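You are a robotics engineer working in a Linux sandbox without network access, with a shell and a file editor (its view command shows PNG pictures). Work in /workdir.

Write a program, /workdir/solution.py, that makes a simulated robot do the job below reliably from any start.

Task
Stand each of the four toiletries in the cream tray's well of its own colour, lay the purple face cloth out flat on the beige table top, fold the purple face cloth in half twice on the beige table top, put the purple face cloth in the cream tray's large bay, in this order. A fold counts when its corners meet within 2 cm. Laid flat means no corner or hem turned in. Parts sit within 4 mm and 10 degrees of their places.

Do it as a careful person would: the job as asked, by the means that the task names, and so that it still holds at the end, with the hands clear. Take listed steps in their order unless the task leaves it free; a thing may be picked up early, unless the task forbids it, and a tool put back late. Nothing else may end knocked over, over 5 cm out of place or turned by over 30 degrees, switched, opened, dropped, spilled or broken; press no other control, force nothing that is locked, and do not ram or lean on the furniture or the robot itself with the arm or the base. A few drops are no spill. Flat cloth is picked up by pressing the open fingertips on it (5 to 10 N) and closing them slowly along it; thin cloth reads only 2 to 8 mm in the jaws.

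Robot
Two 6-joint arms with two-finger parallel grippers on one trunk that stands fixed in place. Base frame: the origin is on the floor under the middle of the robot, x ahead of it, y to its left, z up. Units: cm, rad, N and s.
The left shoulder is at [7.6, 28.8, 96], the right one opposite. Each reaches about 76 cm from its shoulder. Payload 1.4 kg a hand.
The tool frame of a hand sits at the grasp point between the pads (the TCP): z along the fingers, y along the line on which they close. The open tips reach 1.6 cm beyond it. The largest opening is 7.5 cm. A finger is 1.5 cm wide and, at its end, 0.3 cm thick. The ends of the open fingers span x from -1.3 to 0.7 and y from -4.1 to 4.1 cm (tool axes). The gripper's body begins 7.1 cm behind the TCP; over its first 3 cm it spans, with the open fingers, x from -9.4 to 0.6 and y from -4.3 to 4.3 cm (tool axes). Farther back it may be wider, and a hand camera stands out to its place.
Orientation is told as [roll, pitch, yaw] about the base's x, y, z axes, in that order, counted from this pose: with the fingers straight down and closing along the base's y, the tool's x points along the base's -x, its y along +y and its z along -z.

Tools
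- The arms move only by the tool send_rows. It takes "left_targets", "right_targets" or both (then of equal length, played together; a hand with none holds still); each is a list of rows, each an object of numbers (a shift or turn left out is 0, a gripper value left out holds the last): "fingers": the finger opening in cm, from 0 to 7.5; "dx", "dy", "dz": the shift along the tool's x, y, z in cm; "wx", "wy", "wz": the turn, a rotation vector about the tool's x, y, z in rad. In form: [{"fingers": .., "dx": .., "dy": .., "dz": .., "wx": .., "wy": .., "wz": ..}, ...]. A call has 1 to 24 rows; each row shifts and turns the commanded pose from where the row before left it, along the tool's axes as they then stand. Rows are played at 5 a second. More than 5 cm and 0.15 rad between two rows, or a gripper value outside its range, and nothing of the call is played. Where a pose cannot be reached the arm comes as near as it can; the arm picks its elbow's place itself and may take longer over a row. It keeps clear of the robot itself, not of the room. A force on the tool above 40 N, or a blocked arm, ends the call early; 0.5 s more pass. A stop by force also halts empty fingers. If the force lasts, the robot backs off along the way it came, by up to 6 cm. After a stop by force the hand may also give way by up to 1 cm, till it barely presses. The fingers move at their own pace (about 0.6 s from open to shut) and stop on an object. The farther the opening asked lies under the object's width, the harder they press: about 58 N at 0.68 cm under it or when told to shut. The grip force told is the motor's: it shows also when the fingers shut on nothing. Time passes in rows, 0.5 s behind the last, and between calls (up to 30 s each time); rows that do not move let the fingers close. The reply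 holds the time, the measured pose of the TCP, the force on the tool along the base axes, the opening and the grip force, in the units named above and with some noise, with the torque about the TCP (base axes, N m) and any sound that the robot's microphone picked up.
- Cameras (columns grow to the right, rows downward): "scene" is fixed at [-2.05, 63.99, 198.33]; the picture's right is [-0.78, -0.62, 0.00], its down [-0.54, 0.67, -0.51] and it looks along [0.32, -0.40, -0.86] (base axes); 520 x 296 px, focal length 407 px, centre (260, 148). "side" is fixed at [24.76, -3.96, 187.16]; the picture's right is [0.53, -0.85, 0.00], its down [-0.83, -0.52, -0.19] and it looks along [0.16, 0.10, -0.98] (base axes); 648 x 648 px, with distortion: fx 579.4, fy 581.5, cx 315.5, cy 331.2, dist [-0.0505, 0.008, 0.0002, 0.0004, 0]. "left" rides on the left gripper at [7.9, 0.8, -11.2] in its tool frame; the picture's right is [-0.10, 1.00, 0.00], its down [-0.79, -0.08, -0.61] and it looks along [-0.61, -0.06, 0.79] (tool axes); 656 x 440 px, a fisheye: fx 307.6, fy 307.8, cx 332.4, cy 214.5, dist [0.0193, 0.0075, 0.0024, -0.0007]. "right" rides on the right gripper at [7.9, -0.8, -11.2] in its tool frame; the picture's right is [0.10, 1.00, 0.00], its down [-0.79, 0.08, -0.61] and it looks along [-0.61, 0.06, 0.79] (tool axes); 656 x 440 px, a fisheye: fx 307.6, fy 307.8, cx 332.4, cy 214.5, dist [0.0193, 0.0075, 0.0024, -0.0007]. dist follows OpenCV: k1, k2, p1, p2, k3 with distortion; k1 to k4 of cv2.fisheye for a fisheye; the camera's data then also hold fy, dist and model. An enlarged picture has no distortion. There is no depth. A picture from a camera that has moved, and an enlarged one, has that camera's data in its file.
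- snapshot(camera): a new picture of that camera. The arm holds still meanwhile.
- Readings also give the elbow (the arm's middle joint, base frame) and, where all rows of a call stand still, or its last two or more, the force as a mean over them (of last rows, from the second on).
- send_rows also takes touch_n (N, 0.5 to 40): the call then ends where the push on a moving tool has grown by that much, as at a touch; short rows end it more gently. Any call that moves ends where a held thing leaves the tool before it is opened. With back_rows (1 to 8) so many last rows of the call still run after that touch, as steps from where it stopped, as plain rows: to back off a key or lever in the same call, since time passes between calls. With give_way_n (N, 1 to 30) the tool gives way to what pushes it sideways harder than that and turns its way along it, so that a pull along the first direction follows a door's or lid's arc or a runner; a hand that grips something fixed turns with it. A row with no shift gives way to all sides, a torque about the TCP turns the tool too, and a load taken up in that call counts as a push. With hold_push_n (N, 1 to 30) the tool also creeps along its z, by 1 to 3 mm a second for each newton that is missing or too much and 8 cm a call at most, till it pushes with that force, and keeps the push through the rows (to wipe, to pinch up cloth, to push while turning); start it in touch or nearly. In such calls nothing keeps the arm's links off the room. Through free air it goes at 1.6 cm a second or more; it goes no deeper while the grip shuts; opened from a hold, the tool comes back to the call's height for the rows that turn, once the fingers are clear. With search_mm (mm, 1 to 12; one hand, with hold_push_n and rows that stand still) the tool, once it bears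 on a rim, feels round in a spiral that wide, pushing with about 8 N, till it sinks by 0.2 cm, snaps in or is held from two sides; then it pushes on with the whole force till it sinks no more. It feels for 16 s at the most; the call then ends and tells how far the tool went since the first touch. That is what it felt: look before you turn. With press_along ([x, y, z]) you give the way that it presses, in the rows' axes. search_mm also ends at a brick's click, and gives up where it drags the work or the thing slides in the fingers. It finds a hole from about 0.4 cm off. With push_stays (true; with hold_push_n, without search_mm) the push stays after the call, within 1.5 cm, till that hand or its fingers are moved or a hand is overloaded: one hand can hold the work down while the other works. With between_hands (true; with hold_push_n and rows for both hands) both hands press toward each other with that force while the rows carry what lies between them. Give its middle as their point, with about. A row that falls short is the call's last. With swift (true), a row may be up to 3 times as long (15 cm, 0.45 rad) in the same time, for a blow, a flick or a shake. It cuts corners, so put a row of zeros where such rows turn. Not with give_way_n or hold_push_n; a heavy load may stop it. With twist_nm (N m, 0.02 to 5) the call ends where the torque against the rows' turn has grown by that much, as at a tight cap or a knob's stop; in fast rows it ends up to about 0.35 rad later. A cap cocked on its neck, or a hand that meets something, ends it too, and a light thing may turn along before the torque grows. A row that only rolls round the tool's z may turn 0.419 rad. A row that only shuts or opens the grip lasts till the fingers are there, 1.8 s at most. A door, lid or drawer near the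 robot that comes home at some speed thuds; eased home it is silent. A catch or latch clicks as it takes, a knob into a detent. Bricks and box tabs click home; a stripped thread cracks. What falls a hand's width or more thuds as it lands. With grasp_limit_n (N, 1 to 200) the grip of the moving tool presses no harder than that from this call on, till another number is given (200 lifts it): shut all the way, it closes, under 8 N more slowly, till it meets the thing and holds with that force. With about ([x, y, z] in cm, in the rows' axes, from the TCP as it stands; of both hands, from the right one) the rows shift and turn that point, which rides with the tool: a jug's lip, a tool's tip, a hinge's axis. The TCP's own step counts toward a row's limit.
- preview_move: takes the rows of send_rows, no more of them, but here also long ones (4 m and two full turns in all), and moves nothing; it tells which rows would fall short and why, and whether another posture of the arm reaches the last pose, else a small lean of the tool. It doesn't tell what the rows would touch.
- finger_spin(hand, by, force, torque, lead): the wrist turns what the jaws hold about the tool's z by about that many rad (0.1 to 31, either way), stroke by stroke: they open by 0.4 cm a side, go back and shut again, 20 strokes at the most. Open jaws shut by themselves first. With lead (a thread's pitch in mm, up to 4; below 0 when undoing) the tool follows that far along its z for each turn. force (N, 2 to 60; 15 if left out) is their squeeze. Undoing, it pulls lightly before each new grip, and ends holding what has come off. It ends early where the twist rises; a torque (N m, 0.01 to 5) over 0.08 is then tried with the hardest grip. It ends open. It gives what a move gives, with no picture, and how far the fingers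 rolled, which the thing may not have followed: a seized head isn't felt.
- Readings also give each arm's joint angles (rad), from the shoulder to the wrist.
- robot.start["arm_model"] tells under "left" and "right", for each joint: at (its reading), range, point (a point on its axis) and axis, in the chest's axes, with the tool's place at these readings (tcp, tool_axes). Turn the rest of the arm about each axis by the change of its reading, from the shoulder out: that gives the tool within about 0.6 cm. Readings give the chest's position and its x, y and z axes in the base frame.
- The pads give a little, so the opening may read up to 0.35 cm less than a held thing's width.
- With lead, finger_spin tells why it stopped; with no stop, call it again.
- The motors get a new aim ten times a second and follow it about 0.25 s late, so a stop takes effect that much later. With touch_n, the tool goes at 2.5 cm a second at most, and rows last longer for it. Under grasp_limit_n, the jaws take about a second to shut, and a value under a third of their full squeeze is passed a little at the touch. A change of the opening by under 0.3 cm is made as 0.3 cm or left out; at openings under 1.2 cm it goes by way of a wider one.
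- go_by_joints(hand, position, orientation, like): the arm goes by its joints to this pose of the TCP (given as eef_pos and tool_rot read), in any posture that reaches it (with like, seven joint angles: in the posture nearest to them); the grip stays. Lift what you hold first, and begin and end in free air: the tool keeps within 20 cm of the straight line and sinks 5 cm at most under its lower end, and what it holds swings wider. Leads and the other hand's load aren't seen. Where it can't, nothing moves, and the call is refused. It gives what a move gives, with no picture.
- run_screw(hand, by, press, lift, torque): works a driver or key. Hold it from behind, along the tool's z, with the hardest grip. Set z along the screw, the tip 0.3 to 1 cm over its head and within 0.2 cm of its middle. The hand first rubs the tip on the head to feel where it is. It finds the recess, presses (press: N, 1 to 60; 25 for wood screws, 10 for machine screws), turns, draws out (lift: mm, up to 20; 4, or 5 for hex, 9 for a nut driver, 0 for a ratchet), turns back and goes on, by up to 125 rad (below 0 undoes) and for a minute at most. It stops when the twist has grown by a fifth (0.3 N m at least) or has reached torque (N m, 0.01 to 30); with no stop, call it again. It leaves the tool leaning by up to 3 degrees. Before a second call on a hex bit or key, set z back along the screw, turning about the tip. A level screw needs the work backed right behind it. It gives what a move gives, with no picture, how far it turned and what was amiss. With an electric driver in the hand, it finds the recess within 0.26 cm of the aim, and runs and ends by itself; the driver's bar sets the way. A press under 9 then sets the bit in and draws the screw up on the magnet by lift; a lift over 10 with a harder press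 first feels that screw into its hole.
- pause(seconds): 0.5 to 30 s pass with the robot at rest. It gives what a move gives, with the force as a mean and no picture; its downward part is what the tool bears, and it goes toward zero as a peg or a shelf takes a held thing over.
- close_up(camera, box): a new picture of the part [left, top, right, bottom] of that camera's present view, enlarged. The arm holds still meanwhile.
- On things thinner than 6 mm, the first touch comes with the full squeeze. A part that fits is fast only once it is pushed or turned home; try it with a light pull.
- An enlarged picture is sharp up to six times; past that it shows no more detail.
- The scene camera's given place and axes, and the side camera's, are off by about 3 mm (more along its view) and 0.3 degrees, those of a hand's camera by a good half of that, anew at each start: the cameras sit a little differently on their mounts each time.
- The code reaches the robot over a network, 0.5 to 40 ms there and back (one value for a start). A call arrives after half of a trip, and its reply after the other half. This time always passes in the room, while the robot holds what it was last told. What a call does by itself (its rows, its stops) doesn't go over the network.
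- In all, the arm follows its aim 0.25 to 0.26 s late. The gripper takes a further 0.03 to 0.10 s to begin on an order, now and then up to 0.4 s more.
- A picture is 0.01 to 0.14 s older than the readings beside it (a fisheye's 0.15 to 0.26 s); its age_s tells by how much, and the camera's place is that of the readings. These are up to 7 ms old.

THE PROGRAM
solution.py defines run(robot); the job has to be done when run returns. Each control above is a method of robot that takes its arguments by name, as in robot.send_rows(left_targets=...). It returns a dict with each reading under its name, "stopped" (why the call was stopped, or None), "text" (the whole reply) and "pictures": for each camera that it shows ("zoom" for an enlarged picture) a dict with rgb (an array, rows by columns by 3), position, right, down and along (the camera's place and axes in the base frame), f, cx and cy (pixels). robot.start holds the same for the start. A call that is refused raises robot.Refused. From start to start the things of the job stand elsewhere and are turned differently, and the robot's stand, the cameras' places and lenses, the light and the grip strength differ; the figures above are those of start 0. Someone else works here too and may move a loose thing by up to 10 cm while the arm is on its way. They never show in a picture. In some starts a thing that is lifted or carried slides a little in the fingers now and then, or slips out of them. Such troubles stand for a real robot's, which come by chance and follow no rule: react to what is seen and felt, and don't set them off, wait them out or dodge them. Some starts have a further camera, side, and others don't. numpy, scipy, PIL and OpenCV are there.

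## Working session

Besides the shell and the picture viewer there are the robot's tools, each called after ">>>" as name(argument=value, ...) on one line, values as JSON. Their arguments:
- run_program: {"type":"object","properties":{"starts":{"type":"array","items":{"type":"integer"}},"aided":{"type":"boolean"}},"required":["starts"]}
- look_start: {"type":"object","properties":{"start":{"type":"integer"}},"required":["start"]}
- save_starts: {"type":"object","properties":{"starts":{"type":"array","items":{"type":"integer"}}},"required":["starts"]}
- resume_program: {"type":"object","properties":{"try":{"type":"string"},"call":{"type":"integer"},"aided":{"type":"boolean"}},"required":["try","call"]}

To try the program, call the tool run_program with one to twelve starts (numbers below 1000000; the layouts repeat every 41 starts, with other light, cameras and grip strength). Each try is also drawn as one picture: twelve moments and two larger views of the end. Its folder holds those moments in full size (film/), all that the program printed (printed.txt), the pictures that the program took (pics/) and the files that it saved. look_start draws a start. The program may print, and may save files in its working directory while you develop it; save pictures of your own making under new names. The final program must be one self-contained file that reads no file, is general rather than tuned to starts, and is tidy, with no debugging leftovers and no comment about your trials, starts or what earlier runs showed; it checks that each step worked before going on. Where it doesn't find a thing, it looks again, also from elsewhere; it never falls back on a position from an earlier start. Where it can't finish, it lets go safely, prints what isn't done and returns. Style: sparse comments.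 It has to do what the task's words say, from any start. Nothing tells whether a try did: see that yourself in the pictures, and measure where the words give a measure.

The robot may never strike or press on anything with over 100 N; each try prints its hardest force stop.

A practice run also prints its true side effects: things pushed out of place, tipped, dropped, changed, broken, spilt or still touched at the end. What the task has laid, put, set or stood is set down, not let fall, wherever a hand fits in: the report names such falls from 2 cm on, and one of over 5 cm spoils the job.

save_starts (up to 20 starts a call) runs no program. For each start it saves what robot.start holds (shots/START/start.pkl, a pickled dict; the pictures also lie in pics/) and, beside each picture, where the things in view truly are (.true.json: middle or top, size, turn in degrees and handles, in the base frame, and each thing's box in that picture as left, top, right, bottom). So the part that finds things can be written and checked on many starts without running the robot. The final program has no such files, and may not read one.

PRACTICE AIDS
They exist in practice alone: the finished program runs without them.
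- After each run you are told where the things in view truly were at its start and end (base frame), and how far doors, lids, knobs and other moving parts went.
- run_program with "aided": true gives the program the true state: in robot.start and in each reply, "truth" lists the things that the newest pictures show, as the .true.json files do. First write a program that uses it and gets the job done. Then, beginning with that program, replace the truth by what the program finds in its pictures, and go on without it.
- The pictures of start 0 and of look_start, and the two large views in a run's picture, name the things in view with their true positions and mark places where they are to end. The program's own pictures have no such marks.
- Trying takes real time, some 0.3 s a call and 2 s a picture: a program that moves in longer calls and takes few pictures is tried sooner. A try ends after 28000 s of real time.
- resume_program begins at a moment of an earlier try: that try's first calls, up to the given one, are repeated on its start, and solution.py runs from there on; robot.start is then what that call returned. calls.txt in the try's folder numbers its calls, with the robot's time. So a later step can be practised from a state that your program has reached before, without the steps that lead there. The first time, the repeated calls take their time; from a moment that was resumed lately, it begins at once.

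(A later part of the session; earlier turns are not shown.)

View /workdir/view/m.png

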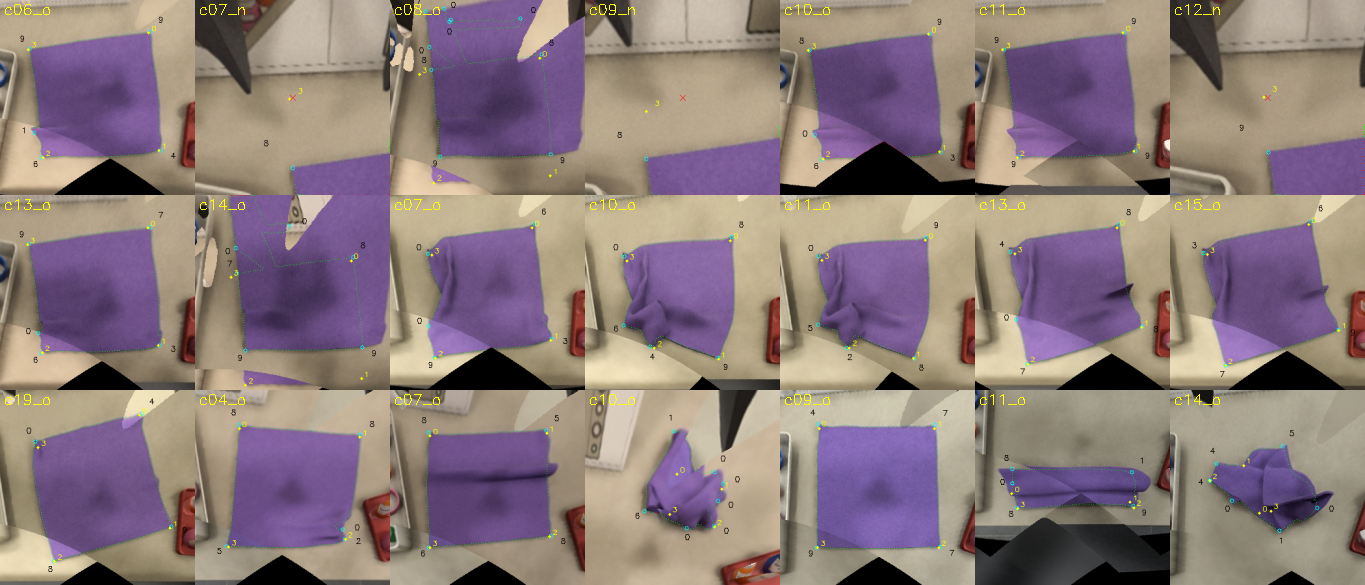

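```bash
cd /workdir; wc -l src/*.py; cat src/i_hands.py
```

```text
   166 src/a_geo.py
   146 src/b_view.py
   383 src/c_world.py
   143 src/d_find.py
   190 src/e_arm.py
   165 src/f_bot.py
   340 src/g_toiletries.py
   117 src/h_outline.py
   285 src/i_hands.py
   168 src/j_cloth.py
   171 src/k_fold.py
   239 src/l_job.py
    28 src/m_run.py
   230 src/x_trace.py
    24 src/y_bottles.py
    69 src/y_cloth.py
    39 src/y_flat.py
   124 src/y_fold.py
    23 src/y_full.py
    14 src/y_lab.py
  3064 total


LEANS = rad(np.arange(-15, 41, 5))
# How far inside a hem the jaws' middle starts and ends, their opening, the hand's roll before and after, and how deep it is aimed.
Scoop = collections.namedtuple('Scoop', 'start end opening rolls depth')


def awkwardness(lean, gap):
    """What it costs a hand on the table top to lean so and to have only this much room."""
    return np.where(gap > 0.1, np.maximum(lean, -3 * lean) + 0.5 / (np.clip(gap, 0.1, 1.5) + 0.3), np.inf)


def aimed(heading, lean, yaw):
    """Fingers leaning toward `heading`, and turned about themselves to face `yaw`."""
    return tool(heading, lean) @ turn(np.asarray(heading - yaw)[..., None] * UP)


def rolled(R, inward, roll):
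    """Tool axes tipped so that the fingers point `inward` by this angle."""
    return turn(-roll * lifted(left_of(inward), 0)) @ R


def yielding(arm, xy, depth):
    """How far the soft arm slides outward when it is aimed `depth` under the table top."""
    return 0.022 * depth * (norm(xy - arm.kin.base) - 20) * unit(xy - arm.kin.base)


class ClothHands:
    """Looks at the cloth, pinches it, carries it and lets it go."""
    OPEN, NARROW, EMPTY = 3.5, 3.2, 0.135
    AT_CORNER = False
    SCOOPS = {2: Scoop(0.5, 3.0, 5.0, rad([8, 14]), 1.5), 4: Scoop(2.3, 2.3, 7.0, rad([17, 24]), 1.0)}

    def __init__(self, bot):
        self.bot, self.world = bot, bot.world
        self.setbacks, self.dice = 0, np.random.default_rng(0)

    def whim(self, *shape):
        """A random cost that grows with each setback in a row, so that the next try differs."""
        return 0.4 * self.setbacks * self.dice.random(shape)

    def viewpoint(self, arm, centre, aside):
        """(cost, pose) from which this hand's camera takes in the cloth about `centre`."""
        side = np.sign(arm.kin.base[1])
        back, shift, yaw, lean = (a.ravel() for a in np.meshgrid([22, 18, 27, 33], np.array([0, 6, 13, -6]), rad([0, 20, 40, -15]), rad([20, 30])))
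        yaw = -side * (yaw + 0.012 * aside)
        R = tool(yaw, lean)
        eye = centre + np.c_[-back, side * (aside + shift)]
        p = lifted(eye, 101.0) - (R @ CAMERA) * [1, 1, 0]
        cost = np.abs(back - 22 - 25 * (lean - 0.35)) / 10 + np.abs(shift) / 10 + np.abs(yaw - bearing(centre - eye) * 0.4) + lean + self.whim(len(lean))
        cost[(arm.room(p, R, self.OPEN, elbow=0.7) < 2) | (norm(p[:, :2] - arm.kin.base) < 17)] = np.inf
        return cost.min(), (p[cost.argmin()], R[cost.argmin()])

    def observe(self, centre, z):
        """The cloth's whole outline at the height z, looked for about `centre`; None if it is not there."""
        bot, views, target = self.bot, [], centre
        for aside in (17, 22, 13):
            options = {arm: self.viewpoint(arm, target, aside) for arm in bot.arms}
            if max(cost for cost, _ in options.values()) > 2.2:
                arm = min(bot.arms, key=lambda a: norm(target - a.kin.base))
                options = {arm: self.viewpoint(arm, target, 14 - aside)}
                if not np.isfinite(options[arm][0]):
                    options[arm] = 0, bot.lookout(arm, target, ahead=aside)
                bot.make_way(arm, options[arm][1][0])
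            bot.go({arm: pose for arm, (_, pose) in options.items()}, fingers=7.5, rest=2)
            views += [bot.look(arm) for arm in options]
            outline = Outline(views, centre, z=z)
            if not outline.found:
                return None
            trace('outline', bot, outline)
            if outline.seen.mean() > 0.93:
                break
            centre = outline.centre
            target = (centre + outline.ring[~outline.seen].mean(0)) / 2
        return outline

    def pinch_axes(self, arm, xy, yaw=None, low=74.5):
        """(cost, tool axes) for a pinch at `xy` with both fingertips level, facing `yaw` or the reverse if possible."""
        heading = arm.heading(xy)
        wanted = heading if yaw is None else heading + wrap(yaw - heading, np.pi)
        yaws, leans = (a.ravel() for a in np.meshgrid(wanted + rad([0, -12, 12, -25, 25, -45, 45, -70, 70]), LEANS))
        R = tool(yaws, leans)
        gap = np.min([arm.room(*by_tip(lifted(xy, z), R), self.OPEN, elbow=elbow) for z, elbow in ((low, 1.0), (81, 0.8))], 0)
        cost = awkwardness(leans, gap) + np.abs(yaws - wanted) - 0.28
        return cost.min(), R[cost.argmin()]

    def edge_axes(self, arm, spots, opening, roll=0.0, ignore=()):
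        """(cost, level tool axes at the first spot) for each of the two ways to close across an edge
        that passes through the spots, [(xy, inward), ...]."""
        turns, leans = np.meshgrid([np.pi / 2, -np.pi / 2], LEANS)
        gap, low = 9.0, 74.5 + opening / 2 * math.sin(roll)
        for xy, inward in spots:
            R = rolled(tool(bearing(inward) + turns, leans), inward, roll)
            for z, elbow in ((low, 1.0), (81, 0.8)):
                gap = np.minimum(gap, arm.room(*by_tip(lifted(xy, z), R), opening, ignore, elbow))
        yaws = bearing(spots[0][1]) + turns
        cost = awkwardness(leans, gap) + 0.25 * np.abs(wrap(yaws - arm.heading(spots[0][0])))
        return [(cost[k, j], tool(yaws[k, j], leans[k, j])) for j, k in enumerate(cost.argmin(0)) if np.isfinite(cost[k, j])]

    def leans(self, arm, xy, inward, side, stops):
        """What each of the LEANS costs a hand that closes across a hem and passes the stops, (way inward, height, roll, opening)."""
        yaw, gap = bearing(inward) + side * np.pi / 2, np.full(len(LEANS), 9.0)
        for s, z, roll, opening in stops:
            if gap.max() > 0.1:
                pose = by_tip(lifted(xy + s * inward, z), rolled(tool(yaw, LEANS), inward, roll))
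                gap = np.minimum(gap, arm.room(*pose, opening, elbow=1.0 if z < 80 else 0.8))
        return awkwardness(LEANS, gap) + 0.15 * abs(wrap(yaw - arm.heading(xy)))

    def apart(self, poses):
        """The clearance between the two hands at these poses."""
        (a, ra), (b, rb) = (arm.balls(arm.kin.inverse(p, R)[0], self.OPEN) for arm, (p, R) in poses.items())
        return (norm(a[:, None] - b) - ra[:, None] - rb).min()

    def hover(self, spots, opening=7.5):
        """Takes the hands over their spots, {arm: (xy, tool axes)}, and gives their views."""
        bot = self.bot
        goals = {arm: by_tip(lifted(xy, 81.0), R) for arm, (xy, R) in spots.items()}
        if len(goals) == 1:
            bot.make_way(*goals.keys(), *(g[0] for g in goals.values()))
        if any(arm.room(*pose, opening) < 0.5 for arm, pose in goals.items()):
            opening = self.OPEN
        bot.go(goals, fingers=opening, rest=2)
        return {arm: bot.look(arm) for arm in goals}

    def close_on(self, spots, opening=OPEN, depth=1.7):
        """Presses the open fingertips on the cloth and shuts them. Gives the hands that caught nothing."""
        bot = self.bot
        bot.play({arm: [by_tip(lifted(xy, 77.0), R)] for arm, (xy, R) in spots.items()}, step=2.5, fingers=opening, rest=1)
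        bot.play({arm: [by_tip(lifted(xy - yielding(arm, xy, max(d, 0)), TABLE_Z - d), R) for d in (-1.2, min(-0.3, depth), depth)]
                  for arm, (xy, R) in spots.items()}, step=1.5, rest=1, press=True)
        bot.grip(spots, 0.0)
        trace('pinch', bot, spots)
        return [arm for arm in spots if arm.opening < self.EMPTY]

    def close_on_top(self, spots, layers, attempt):
        """Like `close_on` for the top layer alone: each try presses a little harder, till the fingers catch something."""
        todo = list(spots)
        for depth in np.arange(0.5 - 0.55 * layers, 1.5, 0.35):
            todo = self.close_on({arm: spots[arm] for arm in todo}, self.NARROW, depth)
            if not todo:
                break
        thick = {arm: spot for arm, spot in spots.items() if arm.opening > 0.58 and attempt < 2}
        if thick:
            self.smooth_out(thick, self.NARROW)
        return todo + list(thick)

    def smooth_out(self, spots, opening):
        """Undoes a pinch: presses the pleat down again and opens the fingers along the cloth."""
        bot = self.bot
        bot.play({arm: [by_tip(lifted(xy - yielding(arm, xy, 1.2), TABLE_Z - 1.2), R)] for arm, (xy, R) in spots.items()}, step=1.5, rest=1, press=True)
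        bot.grip(spots, opening + 0.5)
        bot.rise({arm: arm.pose[0][2] + 2.5 for arm in spots}, step=2.5)

    def pinch(self, corners, inset=2.0, layers=1):
        """Pinches the cloth at its corners, {arm: (corner, tool axes)}. Gives the corners as they were last seen."""
        bot, todo, corners = self.bot, list(corners), dict(corners)
        for attempt in range(4):
            spots = {arm: (corners[arm][0].at + inset * corners[arm][0].inward, corners[arm][1]) for arm in todo}
            if attempt:
                bot.grip(todo, self.OPEN)
                bot.rise({arm: arm.pose[0][2] + 6.5 for arm in todo})
                for arm, (xy, R) in spots.items():
                    spots[arm] = xy, self.along_weave(arm, corners[arm][0], xy, R)
                    bot.play({arm: [by_tip(lifted(xy, 81.0), spots[arm][1])]}, fingers=7.5, rest=2)
            views = {arm: bot.look(arm) for arm in todo} if attempt else self.hover(spots)
            for arm, view in views.items():
                old, R = corners[arm][0], spots[arm][1]
                close = Outline([view], old.at, 16)
                corner = close.nearest(old.at, 3.0) if close.found else None
                trace('close', bot, arm, close, old, corner)
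                if corner is None and not (close.found and norm(close.ring - old.at).min() < 1.5):
                    raise Trouble('the cloth has shifted')
                corners[arm] = corner or old, R
                spots[arm] = corners[arm][0].at + (inset + 0.3 * attempt) * corners[arm][0].inward, R
            todo = self.close_on(spots) if layers == 1 else self.close_on_top(spots, layers, attempt)
            if not todo:
                return {arm: corner for arm, (corner, _) in corners.items()}
        raise Trouble('the fingers catch no cloth')

    def along_weave(self, arm, corner, xy, R):
        """Other axes than R that close along an edge of the corner, as the cloth pleats best that way; R if there are none."""
        other = self.bot.other(arm)
        for edge in sorted(corner.edges, key=lambda edge: abs(abs(wrap(bearing(edge) - facing(R), np.pi)) - 1.0)):
            cost, axes = self.pinch_axes(arm, xy, bearing(edge))
            if np.isfinite(cost) and self.apart({arm: by_tip(lifted(xy, 76), axes), other: other.pose}) > 3:
                return axes
        return R

    def scoop(self, arm, edge, inward, R, layers):
        """Takes hold of all layers at a hem: one finger presses on them while the other comes in along the table top."""
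        bot, (start, end, opening, rolls, depth) = self.bot, self.SCOOPS[layers]
        view = self.hover({arm: (edge + start * inward, rolled(R, inward, rolls[0]))})[arm]
        hems = [(edge, inward)]
        if self.AT_CORNER and layers == 4:
            a, b = toward(bearing(inward) + rad([45, -45]))
            hems = [(edge + 6 * a, b), (edge + 6 * b, a)]
        shifts = [hem_shift(view, *hem) for hem in hems]
        if None in shifts:
            raise Trouble('the cloth has shifted')
        edge = edge + sum(shift * way for shift, (_, way) in zip(shifts, hems))

        def pose(width, z):
            roll = math.asin(min(opening * math.sin(rolls[0]) / max(width, 1), math.sin(rolls[1])))
            xy = edge + (end + (start - end) * width / opening) * inward
            return by_tip(lifted(xy - yielding(arm, xy, max(TABLE_Z - z, 0)), z + max(width, 1) / 2 * math.sin(roll)), rolled(R, inward, roll))

        bot.play({arm: [pose(opening, 78.2)]}, step=2.5, fingers=opening, rest=1)
        for z in TABLE_Z - depth * np.array([1, 0.5, 0.1]):
            widths = np.linspace(min(arm.opening, opening), 0, 9)
            down = [pose(widths[0], level) for level in (75.4, 74.4, z)]
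            done = (bot.play({arm: down[2 * (arm.tip[2] < 76):]}, step=1.5, rest=1, press=True)
                    and bot.play({arm: [pose(w, z) for w in widths[1:]]}, fingers=widths, rest=3, press=True))
            if done:
                break
        trace('scoop', bot, {arm: (edge, inward, R)})
        if not done or not 0.3 < arm.opening < 2.5 or (arm.tip[:2] - edge) @ inward < end - 1.6:
            self.slip_out(arm, -2 * inward, opening)
            raise Trouble('the fingers did not get all layers')

    def reaching(self, arm, tip, yaw):
        """The pose with the fingertips at `tip`, facing `yaw`, that leans the least; None if there is none."""
        heading, leans = arm.heading(tip), np.arange(0, 1.0, 0.03)
        p, R = by_tip(tip, aimed(heading, leans, heading + np.clip(wrap(yaw - heading), -1.85, 1.85)))
        q, margin = arm.kin.inverse(p, R)
        good = (margin > 0.16) & (q[:, 2] > (0.95 if tip[2] < 80 else 0.8))
        return (p[good.argmax()], R[good.argmax()]) if good.any() else None

    def carrying(self, arm, tip, yaw):
        """Like `reaching`, but gives up some of the yaw or of the distance where need be."""
        tip, heading = np.asarray(tip, float), arm.heading(tip)
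        for short, share in itertools.product(np.arange(0, 7.0), (1, 0.6, 0)):
            pose = self.reaching(arm, tip - lifted(short * toward(heading), 0), heading + share * wrap(yaw - heading))
            if pose:
                return pose
        raise Trouble(f'the {arm.name} hand does not reach that far')

    def carry(self, ways, step=2.5, rest=0):
        """Moves hands that hold cloth through their poses, {arm: [pose, ...]}."""
        for _ in range(4):
            if self.bot.play(ways, step=step, rest=rest, press=True) or any(arm.opening < self.EMPTY for arm in ways):
                break
            if self.bot.forced:
                raise Trouble(f'stopped with the cloth: {self.bot.stopped}')
            done = min(np.argmin([norm(p - arm.pose[0]) for p, _ in way]) for arm, way in ways.items())
            ways = {arm: way[min(done + ('short' in self.bot.stopped), len(way) - 1):] for arm, way in ways.items()}
        if any(arm.opening < self.EMPTY for arm in ways):
            raise Trouble('the cloth has left the fingers')

    def release(self, arms):
        self.bot.grip(arms, self.OPEN)
        self.bot.rise({arm: arm.pose[0][2] + 7 for arm in arms}, step=2.5)

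    def slip_out(self, arm, way, opening):
        """Lets go of a scooped hem, drawing the lower finger from under it."""
        p, R = arm.pose
        share = next((s for s in (1, 0.6, 0.3) if arm.room(p + lifted(s * way, 0), R, opening, elbow=0.6) > 0.2), 0)
        self.bot.move(arm, p + lifted(share * way, 0), fingers=opening, rest=2)
        self.bot.rise({arm: arm.pose[0][2] + 7}, step=2.5)

    def slide(self, xy, way, top):
        """Presses the open fingertips on a stack of this height and slides it along."""
        bot = self.bot
        cost, R, arm = min(((*self.pinch_axes(arm, xy, bearing(way), top), arm) for arm in bot.arms), key=lambda option: option[0])
        if not np.isfinite(cost):
            raise Trouble('the cloth cannot be reached')
        self.hover({arm: (xy, R)})
        stops = [(xy, top + 1.5), (xy, top - 2.0), (xy + way, top - 2.0)]
        bot.play({arm: [by_tip(lifted(at, z), R) for at, z in stops]}, step=1.0, fingers=self.OPEN, rest=2)
        bot.rise({arm: arm.pose[0][2] + 7}, step=2.5)

    def let_go(self):
        """Lays down whatever a failed step has left in the fingers."""
        arms = [arm for arm in self.bot.arms if arm.opening < 2.0]
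        holding = [arm for arm in arms if arm.opening >= self.EMPTY and arm.tip[2] > 79]
        ways = {}
        for arm in holding:
            for z in (76.0, 80.0, 88.0):
                pose = self.reaching(arm, lifted([max(arm.tip[0] - 0.4 * (arm.tip[2] - z), 31), arm.tip[1]], z), facing(arm.pose[1]))
                if pose and arm.room(*pose, self.OPEN) > 0.3:
                    ways[arm] = [pose]
                    break
        if ways:
            self.bot.play(ways, step=2.5)
        if arms:
            self.release(arms)
```

```bash
cd /workdir; cat src/k_fold.py
```

```text
def near_and_far(corners):
    """A rectangle's corners as [[near left, near right], [far left, far right]]."""
    pairs = corners[np.argsort(corners[:, 0])].reshape(2, 2, 2)
    return np.array([pair[np.argsort(-pair[:, 1])] for pair in pairs])


class Folder:
    """Folds the flat cloth toward the robot, then sideways, and carries it to the bay."""
    INSET, WIDE = 2.3, 5.4
    # The second fold shortens the outer layer. The first makes up for half of that by pinching askew, which shifts its layers sideways.
    TWIST, OFFSET = rad([-12.5, 12.5]), -0.6
    HANG = [(-20.5, 92.3), (-18.5, 89.6), (-12.5, 84.7), (-7, 79.7), (-2, 76.7), (0, 76.0)]
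    # The second fold: its radius, its distance from the lower hems when the hems meet, and the fingertips' last height.
    RADIUS, LOWER, LAST = 1.9, 15.4, 76.8
    GRIP, BEFORE = 7.2, 6.0
    ARCH = [(0.05, 77.2), (0.2, 81.5), (0.4, 85), (0.58, 86), (0.78, 84.5), (0.92, 81.5), (1, LAST + 2.5)]
    LIFT = [(0.5, 78), (2, 83), (4, 90)]
    LAY = [(7, 89.4), (6, 84.4), (3, 80), (1, 77.4), (0, 76.2)]

    def __init__(self, hands):
        self.hands, self.bot, self.world = hands, hands.bot, hands.world

    def first_fold_plan(self, outline, place):
        """({arm: (place to pinch, tool axes)}, the cloth's corners, the fold's last pose, the side to lift next);
        None if the cloth lies unhandily."""
        hands, corners = self.hands, near_and_far(outline.box()[0])
        middles = corners.mean(0)
        ahead, half = -left_of(unit(middles[0] - middles[1])), norm(middles[0] - middles[1]) / 2 - self.INSET
        plans = []
        for x, side in itertools.product((45.5, 44.0, 42.5, 48.0, 50.5), (0, 1)):
            if side == 0 and any(plan[0] < 3 for plan in plans):
                break
            end, closing, options = np.array([x, place[1], 0.0]), bearing(ahead) + self.TWIST[side], []
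            for arm, outward in zip(self.bot.arms, (1, -1)):
                xy = middles.mean(0) + outward * half * left_of(ahead) + self.OFFSET * ahead
                options.append([])
                for face in (1, -1):
                    cost = hands.leans(arm, xy, toward(closing), face, [(0, 74.5, 0, self.WIDE), (0, 81, 0, self.WIDE)])
                    cost += hands.leans(arm, placed(end, [0, outward * half]), toward(end[2]), face, [(s, z, 0, self.WIDE) for s, z in self.HANG[:1] + self.HANG[3::2]])
                    options[-1] += [(c, xy, tool(closing + face * np.pi / 2, lean)) for c, lean in zip(cost, LEANS) if np.isfinite(c)]
            for pair in sorted(itertools.product(*options), key=lambda pair: pair[0][0] + pair[1][0]):
                spots = {arm: option[1:] for arm, option in zip(self.bot.arms, pair)}
                if hands.apart({arm: by_tip(lifted(xy, 75), R) for arm, (xy, R) in spots.items()}) > 4.0:
                    folded = placed(end, np.array([[-14, 14.7], [-14, -14.7], [1, -14.7], [1, 14.7]]))
                    cost = min((plan[0] for plan in self.second_fold_plans(folded, side)), default=9)
                    plans.append((cost + 0.2 * (pair[0][0] + pair[1][0]), spots, corners, end, side))
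                    break
        return min(plans, key=lambda plan: plan[0])[1:] if plans else None

    def pinch_middle(self, spots):
        hands = self.hands
        trace('mid', self.bot, spots)
        empty = hands.close_on(spots, self.WIDE)
        trace('mid', self.bot, spots)
        if empty:
            hands.smooth_out(spots, self.WIDE)
            raise Trouble('the fingers catch no cloth')

    def first_fold(self, spots, corners, end, side):
        """Lifts the cloth by the middles of two hems, so that it hangs double, and lays it down so."""
        bot, hands = self.bot, self.hands
        ahead, views = unit((corners[1] - corners[0]).sum(0)), hands.hover(spots)
        for k, arm in enumerate(bot.arms):
            (near, far), inward = corners[:, k], (2 * k - 1) * left_of(ahead)
            shifts = [hem_shift(views[arm], xy, way) for xy, way in ((near + 5.5 * inward, ahead), (far + 5.5 * inward, -ahead), ((near + far) / 2, inward))]
            a, b, c = (shift or 0.0 for shift in shifts)
            trace('middle', bot, arm.name, shifts)
            if shifts.count(None) > 1 or abs(a + b) > 1.5:
                raise Trouble('the cloth has shifted')
            spots[arm] = (near + far) / 2 + ((a - b) / 2 + self.OFFSET) * ahead + (c + self.INSET) * inward, spots[arm][1]
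        self.pinch_middle(spots)
        start = np.r_[(bot.left.tip + bot.right.tip)[:2] / 2, bearing(bot.left.tip - bot.right.tip) - np.pi / 2]
        half = norm(bot.left.tip - bot.right.tip) / 2 + 0.2

        def through(stops):
            return {arm: [by_tip(lifted(placed(pose, [s, outward * half]), z), turn((pose[2] - start[2] - self.TWIST[side]) * UP) @ spots[arm][1])
                          for pose, s, z in stops] for arm, outward in zip(bot.arms, (1, -1))}

        hands.carry(through([(start, 0, 78), (start, 0, self.HANG[0][1]), (end, *self.HANG[0])]), rest=8)
        hands.carry(through([(end, *stop) for stop in self.HANG[1:]]), 2.0, rest=1)
        bot.grip(bot.arms, 5.0)
        bot.rise({arm: arm.pose[0][2] + 7 for arm in bot.arms}, step=2.5)

    def second_fold_plans(self, corners, side):
        """(cost, arm, place on the hem to lift, way to the other hem, that hem's corners, tool axes), the best first."""
        hands, plans = self.hands, []
        start, end = near_and_far(corners).transpose(1, 0, 2)[[side, 1 - side]]
        scoop = hands.SCOOPS[2]
        edge, way = start[0] + self.GRIP * unit(start[1] - start[0]), unit((end - start).sum(0))
        for arm in self.bot.arms:
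            for cost, R in hands.edge_axes(arm, [(edge + scoop.start * way, way)], scoop.opening, scoop.rolls[0]):
                last = hands.reaching(arm, lifted(end.mean(0) - 3 * way, 76.8), facing(R))
                if last and math.cos(facing(R)) > 0 and arm.room(*last, 6.0) > 0.2:
                    plans.append((cost + math.acos(min(-last[1][2, 2], 1)), arm, edge, way, end, R))
        stowing = self.stow_plans(np.r_[end, ((start + end) / 2)[::-1]], end[0]) if plans else []
        return sorted([(cost + (0.5 * stowing[0][0] if stowing else 3), *rest) for cost, *rest in plans], key=lambda plan: plan[0])

    def second_fold(self, plan):
        """Carries one short hem over to the other in an arch, and comes again till the fold lies midway."""
        bot, hands = self.bot, self.hands
        _, arm, edge, way, end, R = plan
        bot.make_way(arm, edge, end[0])
        hands.scoop(arm, edge, way, R, 2)
        start, yaw, along = arm.tip[:2], facing(arm.pose[1]), unit(end[1] - end[0])
        goal, arch = end[0] + (self.GRIP - 0.35) * along - self.BEFORE * way, self.ARCH

        def through(stops):
            return {arm: [hands.carrying(arm, lifted(start + t * (goal - start), z), yaw) for t, z in stops]}

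        hem = 0.0
        for attempt in range(4):
            hands.carry(through(arch), rest=2)
            seen = hem_and_fold(bot.look(arm), end[0], -way, along, self.RADIUS)
            if seen is None:
                break
            hem = hem if attempt else seen[0]
            excess = np.clip(seen[1] - hem - self.LOWER, -2, ((end[0] - goal) @ way - 3.0) / 1.6)
            trace('lower', bot, {arm: seen[1] - hem}, {arm: (arm.tip[:2] - end[0]) @ -way}, seen[0])
            if abs(excess) < 0.5 or attempt == 3:
                break
            goal = goal + 1.6 * excess * way
            arch = [(0.85, 82), (0.6, 85), *self.ARCH[2:]] if excess < 0 else self.ARCH[-2:]
        hands.carry(through([(1, self.LAST)]), rest=1)
        hands.slip_out(arm, 3 * way, 6.0)

    def stow_plans(self, corners, open_corner):
        """(cost, arm, place on an open hem, inward, tool axes, the same for the bay with the hand's roll there), the best first."""
        hands, kit, plans = self.hands, self.world.pose('kit'), []
        start, finish, opening, rolls, _ = hands.SCOOPS[4]
        k, centre, bay = norm(corners - open_corner).argmin(), corners.mean(0), placed(kit, [BAY_X, 0])
        arms = [arm for arm in self.bot.arms if norm(bay - arm.kin.base) < 62]
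        for arm, j, side in itertools.product(arms, (k - 1, (k + 1) % 4), (1, -1)):
            along = unit(corners[j] - corners[k])
            edge = corners[k] + 6.5 * along
            inward = left_of(along) * np.sign(left_of(along) @ (centre - edge))
            stops = [(start, z, rolls[0], opening) for z in (75.5, 81)] + [(finish + s, z, rolls[1], 1) for s, z in self.LIFT]
            taking = hands.leans(arm, edge, inward, side, stops)
            for quarter, roll in itertools.product((1, -1), rad([30, 20, 10])) if np.isfinite(taking).any() else ():
                body = toward(kit[2] + quarter * np.pi / 2)
                end = bay - 1.3 * body - (centre - edge) @ left_of(inward) * left_of(body)
                laying = hands.leans(arm, end, body, side, [(s, z, roll, 3) for s, z in self.LAY[::2] + [(-6, 76.6), (-6, 81)]])
                cost = taking[:, None] + laying + np.abs(LEANS[:, None] - LEANS) + 3 * (rad(30) - roll) + 0.5 * (abs(inward[0]) < 0.7)
                if np.isfinite(cost.min()):
                    R, bay_R = (tool(bearing(way) + side * np.pi / 2, LEANS[i]) for way, i in zip((inward, body), divmod(cost.argmin(), len(LEANS))))
                    plans.append((cost.min(), arm, edge, inward, R, end, body, rolled(bay_R, body, roll)))
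        return sorted(plans, key=lambda plan: plan[0])

    def stow(self, plan):
        """Carries the stack by an open hem, lays it out along the bay and strokes that hem flat."""
        bot, hands, kit = self.bot, self.hands, self.world.pose('kit')
        _, arm, edge, inward, R, end, body, bay_R = plan

        def along(xy, way, axes, stops):
            return [by_tip(lifted(xy + s * way, z), axes) for s, z in stops]

        bot.make_way(arm, edge, end)
        hands.scoop(arm, edge, inward, R, 4)
        lift = along(arm.tip[:2], inward, rolled(R, inward, hands.SCOOPS[4].rolls[1]), self.LIFT)
        up, down = (arm.column(arm.kin.inverse(*pose)[0], np.array([95, 98, 101])) for pose in (lift[-1], *along(end, body, bay_R, self.LAY[:1])))
        over = np.linspace(up[-1], down[-1], 12)
        hands.carry({arm: lift + list(zip(*arm.kin.forward(np.r_[up[:-1], over])[:2]))}, 3.0, 2)
        bot.look(arm)
        moved = self.world.pose('kit')
        shift, turned = placed(moved, within(kit, end)) - end, wrap(moved[2] - kit[2])
        end, body, bay_R = end + shift, toward(bearing(body) + turned), turn(turned * UP) @ bay_R
        down = [(p + lifted(shift, 0), axes) for p, axes in zip(*arm.kin.forward(down[::-1])[:2])]
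        hands.carry({arm: down + along(end, body, bay_R, self.LAY)}, 2.0, 1)
        trace('laid', bot, {arm: end})
        hands.slip_out(arm, -3 * body, 5.0)
```

```bash
cd /workdir; cat src/l_job.py src/m_run.py src/y_cloth.py src/y_full.py
```

```text
class RedTray:
    """Slides the emptied red tray out of the cloth's way, and back."""

    def __init__(self, hands):
        self.hands, self.bot, self.world = hands, hands.bot, hands.world
        self.home, self.slides = None, 0

    def make_room(self, outline):
        """Slides the tray toward the table's edge or along it, if the cloth's place gains by that; tells whether it did."""
        world = self.world
        if 'red' not in world.known or self.slides > 5:
            return False
        pose = world.pose('red')
        self.home = pose if self.home is None else self.home
        score, square = best_place(self.bot, pose)[0], pose[2] - wrap(pose[2], np.pi / 2)
        limit = min(world.pose('table')[1] - TABLE_SIZE[1] / 2 + 4.8, pose[1])
        goals = [[pose[0], y, square] for y in np.linspace(pose[1], limit, 6)[1:]] + [[x, pose[1], square] for x in (64, 67)]
        gains = [(best_place(self.bot, goal)[0] - score - 0.015 * norm(goal - pose), goal) for goal in np.array(goals)
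                 if all(box_distance(within(at, outline.ring), RED_HALF).min() > 0 for at in np.linspace(pose, goal, 8)[1:]) and self.grips(goal)]
        gain, goal = max(gains, key=lambda g: g[0], default=(0, None))
        if gain > 0.45:
            self.slides += 1
            self.slide(goal)
        return gain > 0.45

    def put_back(self):
        """True once the tray is seen where it stood."""
        if self.home is None:
            return True
        self.bot.watch({self.bot.right: self.world.pose('red')[:2]})
        pose = self.world.pose('red')
        if norm(pose[:2] - self.home[:2]) < 2.0 and abs(wrap(pose[2] - self.home[2], np.pi / 2)) < 0.2:
            return True
        self.slide(self.home)
        return False

    def grips(self, goal):
        """(cost, place on the rim, tool axes) for each grip that can slide the tray to `goal`."""
        world, options = self.world, []
        for outward in circle(4):
            rim = outward * (RED_HALF - 0.25)
            spots = [(placed(at, rim), at[:2] - placed(at, outward)) for at in (world.pose('red'), goal)]
            if min(world.on_table(xy) for xy, _ in spots) > 3:
                options += [(cost + 0.5 * spots[0][1][1], rim, R) for cost, R in self.hands.edge_axes(self.bot.right, spots, 3.0, ignore=['red'])]
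        return options

    def slide(self, goal):
        bot, hands, world, arm = self.bot, self.hands, self.world, self.bot.right
        pose = world.pose('red')
        goal = np.r_[goal[:2], pose[2] + wrap(goal[2] - pose[2], np.pi / 2)]
        _, rim, R = min(self.grips(goal), key=lambda option: option[0], default=[None] * 3)
        if rim is None:
            raise Trouble('the red tray cannot be gripped')
        view = hands.hover({arm: (placed(pose, rim), R)})[arm]
        seen = world.pose('red')
        if norm(seen[:2] - pose[:2]) > 2 or abs(seen[2] - pose[2]) > 0.2:
            raise Trouble('the red tray has moved')
        xy = placed(seen, rim)
        bot.play({arm: [by_tip(lifted(xy, z), R) for z in (77.5, 75.5, 74.5)]}, step=2.0, fingers=3.0, rest=1)
        bot.grip([arm], 0.0)
        trace('rim', bot, arm.opening, arm.tip, xy, view.confirms)
        if not 0.1 < arm.opening < 1.2:
            raise Trouble('the fingers missed the red tray')
        grip, z = within(seen, arm.tip), arm.tip[2] + 0.15
        way = [by_tip(lifted(placed(at, grip), z), turn((at[2] - seen[2]) * UP) @ R) for at in np.linspace(seen, goal, 6)[1:]]
        bot.play({arm: way}, step=1.5, rest=2)
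        world.put('red', goal)
        hands.release([arm])
        bot.look(arm)


class Cloth:
    """Takes the cloth from flat over the two folds into the bay, and starts over where a look shows a step has failed."""

    def __init__(self, bot, centre):
        self.bot, self.world, self.hands = bot, bot.world, ClothHands(bot)
        self.flattener, self.folder, self.tray = Flattener(self.hands), Folder(self.hands), RedTray(self.hands)
        self.centre = centre
        self.folds, self.side, self.open_corners = 0, 0, NOWHERE
        self.stowed, self.busy, self.approved = False, False, False
        self.nudges, self.rejected, self.unfoldings = 0, 0, 0

    def look(self):
        z = FLOOR_Z + 1.5 if self.stowed else TABLE_Z + 0.3
        outline = None if self.centre is None else self.hands.observe(self.centre, z)
        views = self.bot.scan()
        while outline is None:
            view = next(views, None)
            if view is None:
                raise Hopeless('the cloth is not found')
            glimpse = Outline([view], view.origin, 60)
            if glimpse.found:
                outline = self.hands.observe(glimpse.centre, z)
        self.centre = outline.centre
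        return outline

    @staticmethod
    def folds_shown(outline):
        """How often the cloth is folded in half, if its outline is a clean rectangle of such a size; else None."""
        corners, gaps = outline.box()
        lengths = np.sort(norm(corners - np.roll(corners, 1, 0)))
        whole, half = np.abs(lengths - CLOTH_SIDE) < 1.5, np.abs(lengths - CLOTH_SIDE / 2 - 0.9) < 2.2
        trace('shape', None, lengths, gaps, outline.area / CLOTH_SIDE ** 2)
        if whole.all() and gaps.max() < 0.9 and outline.area > 0.95 * CLOTH_SIDE ** 2:
            return 0
        if half[:2].all() and np.abs(lengths[2:] - CLOTH_SIDE - 0.8).max() < 2.2 and gaps.max() < 2.0:
            return 1
        return 2 if half.all() and gaps.max() < 2.4 else None

    @staticmethod
    def squared(outline):
        """The outline of the folded cloth about its middle, with x away from the robot."""
        corners = near_and_far(outline.box()[0])
        return within(np.r_[corners.mean((0, 1)), bearing((corners[:, 0] - corners[:, 1]).sum(0)) - np.pi / 2], outline.ring)

    def even(self, outline):
        """Whether the corners of the first fold meet. A hem that overhangs widens the outline, a sideways shift lengthens it,
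        and a hem that is turned in narrows it."""
        local = self.squared(outline)
        width, shift = breadth(local, -13, 13), (breadth(local[:, ::-1], -5.5, -2.5) - 29.65) / 0.93
        trace('even', self.bot, width, shift, self.rejected)
        return self.accepts(max(math.hypot(2 * max(width - 15.0, 0), shift) - 1.85, 0.55 - shift, 3 * (14.75 - width)))

    def neat(self, outline):
        """Whether the corners of the second fold meet: layers that lie askew cover more of the table."""
        side, width = math.sqrt(outline.area), breadth(self.squared(outline)[:, ::-1], 2, 6)
        trace('neat', self.bot, side, width, self.rejected)
        return self.accepts(3 * max(side - 15.88, 15.15 - side, 14.1 - width))

    def accepts(self, excess):
        """Whether a measure that is this far out of its bounds will do; each rejection widens the bounds a little."""
        good = excess <= 0.12 * self.rejected
        self.rejected += not good
        return good

    def in_bay(self, outline):
        local = within(self.world.pose('kit'), outline.centre) - [BAY_X, 0]
        return abs(local[0]) < 5 and abs(local[1]) < 10

    def settle_in_bay(self, outline):
        """True if the stack is clear of the bay's walls; else slides it toward the middle."""
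        kit = self.world.pose('kit')
        local = within(kit, outline.ring) - [BAY_X, 0]
        low, high = np.percentile(local, [3, 97], axis=0)
        over = np.maximum(high, -low) - BAY_HALF
        trace('bay', None, low, high)
        if over.max() < 0.3 or self.nudges == 3:
            return True
        self.nudges += 1
        self.hands.slide(outline.centre, placed(kit, -np.clip((low + high) / 2, -3, 3) * (over > -1)) - kit[:2], FLOOR_Z + 2.4)
        return False

    def fold_once(self, outline, place):
        plan = self.folder.first_fold_plan(outline, place)
        if plan:
            end, self.side = plan[2:]
            self.folds, self.open_corners = 1, placed(end, np.array([[-14, 14.7], [-14, -14.7]]))
            self.approved, self.unfoldings = False, 0
            self.flattener.begin()
            self.folder.first_fold(*plan)
            self.centre = placed(end, [-7, 0])
        return plan

    def fold_twice(self, outline):
        corners = outline.box()[0]
        plans = self.folder.second_fold_plans(corners, self.side) or self.folder.second_fold_plans(corners, 1 - self.side)
        if plans:
            end = plans[0][4]
            self.folder.second_fold(plans[0])
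            self.approved = False
            self.folds, self.open_corners, self.centre = 2, end[:1], (outline.centre + end.mean(0)) / 2
        return plans

    def stow(self, outline):
        plans = self.folder.stow_plans(outline.box()[0], self.open_corners[0])
        if plans:
            self.folder.stow(plans[0])
            _, _, edge, inward, _, end, body, _ = plans[0]
            self.open_corners = placed(np.r_[end - 6.5 * body, bearing(body)], within(np.r_[edge, bearing(inward)], self.open_corners))
            self.stowed, self.centre = True, placed(self.world.pose('kit'), [BAY_X, 0])
        return plans

    def step(self):
        """Does the next thing; True once the cloth lies folded in the bay."""
        self.hands.setbacks += self.busy
        self.busy = True
        self.hands.let_go()
        if self.hands.setbacks % 3 == 2:
            self.bot.park(*self.bot.arms)
        done = self.advance(self.look())
        self.busy, self.hands.setbacks = False, 0
        return done

    def advance(self, outline):
        shown = self.folds_shown(outline)
        self.folds *= outline.area < 0.75 * CLOTH_SIDE ** 2
        trace('stage', self.bot, self.folds, shown, self.side)
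        self.stowed = self.in_bay(outline)
        if self.stowed and self.folds == 2:
            return self.settle_in_bay(outline)
        if not self.folds and self.tray.make_room(outline):
            return False
        place = best_place(self.bot, self.world.pose('red') if 'red' in self.world.known else None)[1]
        if shown == 0 and self.fold_once(outline, place):
            return False
        if self.folds and shown == self.folds:
            self.approved = self.approved or (self.even if shown == 1 else self.neat)(outline)
            if self.approved and (self.fold_twice if shown == 1 else self.stow)(outline):
                return False
        self.undo(outline, place)
        return False

    def undo(self, outline, place):
        """Makes a move toward the flat cloth."""
        self.approved, self.stowed = False, False
        if self.folds == 1 and self.unfoldings < 2 and abs(outline.area / CLOTH_SIDE ** 2 - 0.52) < 0.06:
            self.unfoldings += 1
            self.centre = self.flattener.unfold(outline.box()[0], (-0.6, 0.6)[self.side], place)
            return
        if self.folds and outline.area < 0.6 * CLOTH_SIDE ** 2:
            self.flattener.begin(1 + (outline.area < 0.36 * CLOTH_SIDE ** 2), self.open_corners)
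        self.folds = 0
        self.centre = self.flattener.advance(outline, place)


def persist(step, tries):
    """Repeats a step till it gets through and reports nothing left to do."""
    for _ in range(tries):
        try:
            if step() is not False:
                return True
        except (Trouble, ValueError, IndexError, np.linalg.LinAlgError) as trouble:
            trace('trouble', None, trouble)
        except Hopeless as reason:
            print(reason)
            break
    return False


CLOTH_STEPS = 36


def run(robot):
    bot = Bot(robot)
    toiletries = Toiletries(bot)
    persist(toiletries.survey, 3)
    stood = persist(toiletries.step, 40)
    persist(toiletries.free_hands, 6)
    trace('bottles', bot)

    bot.world.berth = 0.5
    cloth = Cloth(bot, np.median(toiletries.cloth, 0) if len(toiletries.cloth) else None)
    if not persist(cloth.step, CLOTH_STEPS):
        print('Not done: the cloth does not lie folded twice in the bay.')
    persist(cloth.hands.let_go, 3)
    if not persist(cloth.tray.put_back, 5):
        print('Not done: the red tray is not back in its place.')
    persist(cloth.hands.let_go, 3)

    bot.world.berth = 0.0
    if not (stood and persist(toiletries.step, 12)):
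        persist(toiletries.free_hands, 6)
        print('Not done: not seen standing in its well:', ', '.join(sorted(set(TOILETRIES) - bot.world.filled)) or 'unchecked')
    for arm in bot.arms:
        persist(lambda: bot.park(arm), 2)


SC = dict(C1=Scoop(2.5, 3.8, 7.0, rad([17, 24]), 1.0), C2=Scoop(2.7, 5.2, 7.0, rad([17, 24]), 1.0), E1=Scoop(2.3, 2.9, 7.0, rad([17, 24]), 1.0))


def stack_trial(cloth, kind):
    bot, hands, folder = cloth.bot, cloth.hands, cloth.folder
    o = cloth.look(); q = near_and_far(o.box()[0]); mid = q.mean((0, 1))
    say('STACK', kind, 'area', o.area / CLOTH_SIDE ** 2, *fold2(cloth.side))
    if kind is None:
        return
    sc = hands.SCOOPS[4] = SC[kind]
    opn, loop = q[:, 1 - cloth.side], q[:, cloth.side]
    hands.AT_CORNER = kind[0] == 'C'
    if kind[0] == 'E':
        along = unit(loop[0] - opn[0]); edge = opn[0] + 4.2 * along
        inward = left_of(along) * np.sign(left_of(along) @ (mid - edge))
        lift, lay = [(0.5, 78), (2, 83), (4, 90), (5, 96)], [(7.5, 91.5), (6.5, 85.5), (3.3, 80.3), (1, 77.4), (0, 76.2)]
    else:
        edge = opn[0]; inward = unit(unit(loop[0] - opn[0]) + unit(opn[1] - opn[0]))
        lift, lay = [(0.5, 78), (2, 83), (5, 90), (7, 97)], [(9, 93.5), (8, 87), (4, 81), (1.3, 77.6), (0, 76.2)]
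    stops = [(sc.start, z, sc.rolls[0], sc.opening) for z in (75.5, 81)] + [(sc.end + s, z, sc.rolls[1], 1) for s, z in lift[:3] + [(-3, 76)]]
    options = []
    for arm, side in itertools.product(bot.arms, (1, -1)):
        c = hands.leans(arm, edge, inward, side, stops)
        options.append((c.min() + 0.3 * (arm is bot.right), arm, tool(bearing(inward) + side * np.pi / 2, LEANS[c.argmin()])))
    cost, arm, R = min(options, key=lambda x: x[0])
    say('PLAN', arm.name, [round(float(x[0]), 2) for x in options], edge, inward)
    if not np.isfinite(cost):
        raise Trouble('no plan')
    bot.make_way(arm, edge)
    hands.scoop(arm, edge, inward, R, 4)
    at, R = arm.tip[:2], rolled(R, inward, max(sc.rolls[1], rad(30)))
    end = at + (sc.start + sc.opening / 2 - sc.end) * 0.5 * inward + [(33.5 - edge[0]) * 0.7, 0]
    hands.carry({arm: [by_tip(lifted(at + s * inward, z), R) for s, z in lift]}, 3.0, 4)
    bot.look(arm)
    say(' HUNG', 'view', _S['n'], (corners() - arm.tip).round(1).tolist(), {a: b for a, b in _S['T']['purple face cloth'].items() if a in ('centre', 'size', 'corners')})
    hands.carry({arm: [by_tip(lifted(end + s * inward, z - 0.4), R) for s, z in lay]}, 2.0, 1)
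    say(' DOWN', (corners() - arm.tip).round(1).tolist())
    hands.slip_out(arm, -3 * inward, 5.0)
    cloth.centre = end + 5 * inward


def run(robot):
    spy(robot)
    k = variant()
    say('VARIANT', k)
    try:
        bot = Bot(robot)
        toiletries = Toiletries(bot)
        persist(toiletries.survey, 3)
        bot.world.berth = 0.5
        cloth = Cloth(bot, np.median(toiletries.cloth, 0) if len(toiletries.cloth) else None)
        cloth.tray.slides = 9
        real = cloth.even
        cloth.even = lambda o: real(o) or True
        while _S['t'] < (260 if cloth.folds else 215) and cloth.folds < 2:
            persist(cloth.step, 1)
        if cloth.folds == 2:
            trials = ['C1', 'C2', 'E1'] if k % 2 else ['C2', 'C1', 'E1']
            for j in range(8):
                if _S['t'] < 275:
                    persist(lambda: stack_trial(cloth, trials[(j + 2 * (k % 5 == 4)) % 3]), 1)
                    cloth.hands.let_go()
            stack_trial(cloth, None)
        cloth.hands.let_go()
    except Exception:
        print(traceback.format_exc()[-600:])
    print(_S['t'], _S['calls'], round(time.time() - _S['t0']))


_run, _step = run, Cloth.step


def _capped(self):
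    if _S['t'] > 680:
        raise Hopeless('time cap')
    return _step(self)


Cloth.step = _capped


def run(robot):
    spy(robot)
    try:
        _run(robot)
    except Exception:
        print(traceback.format_exc()[-600:])
    if corners() is not None:
        say('END', spread4(), cs(), truth_bottles())
    print(_S['t'], _S['calls'], round(time.time() - _S['t0']))
```

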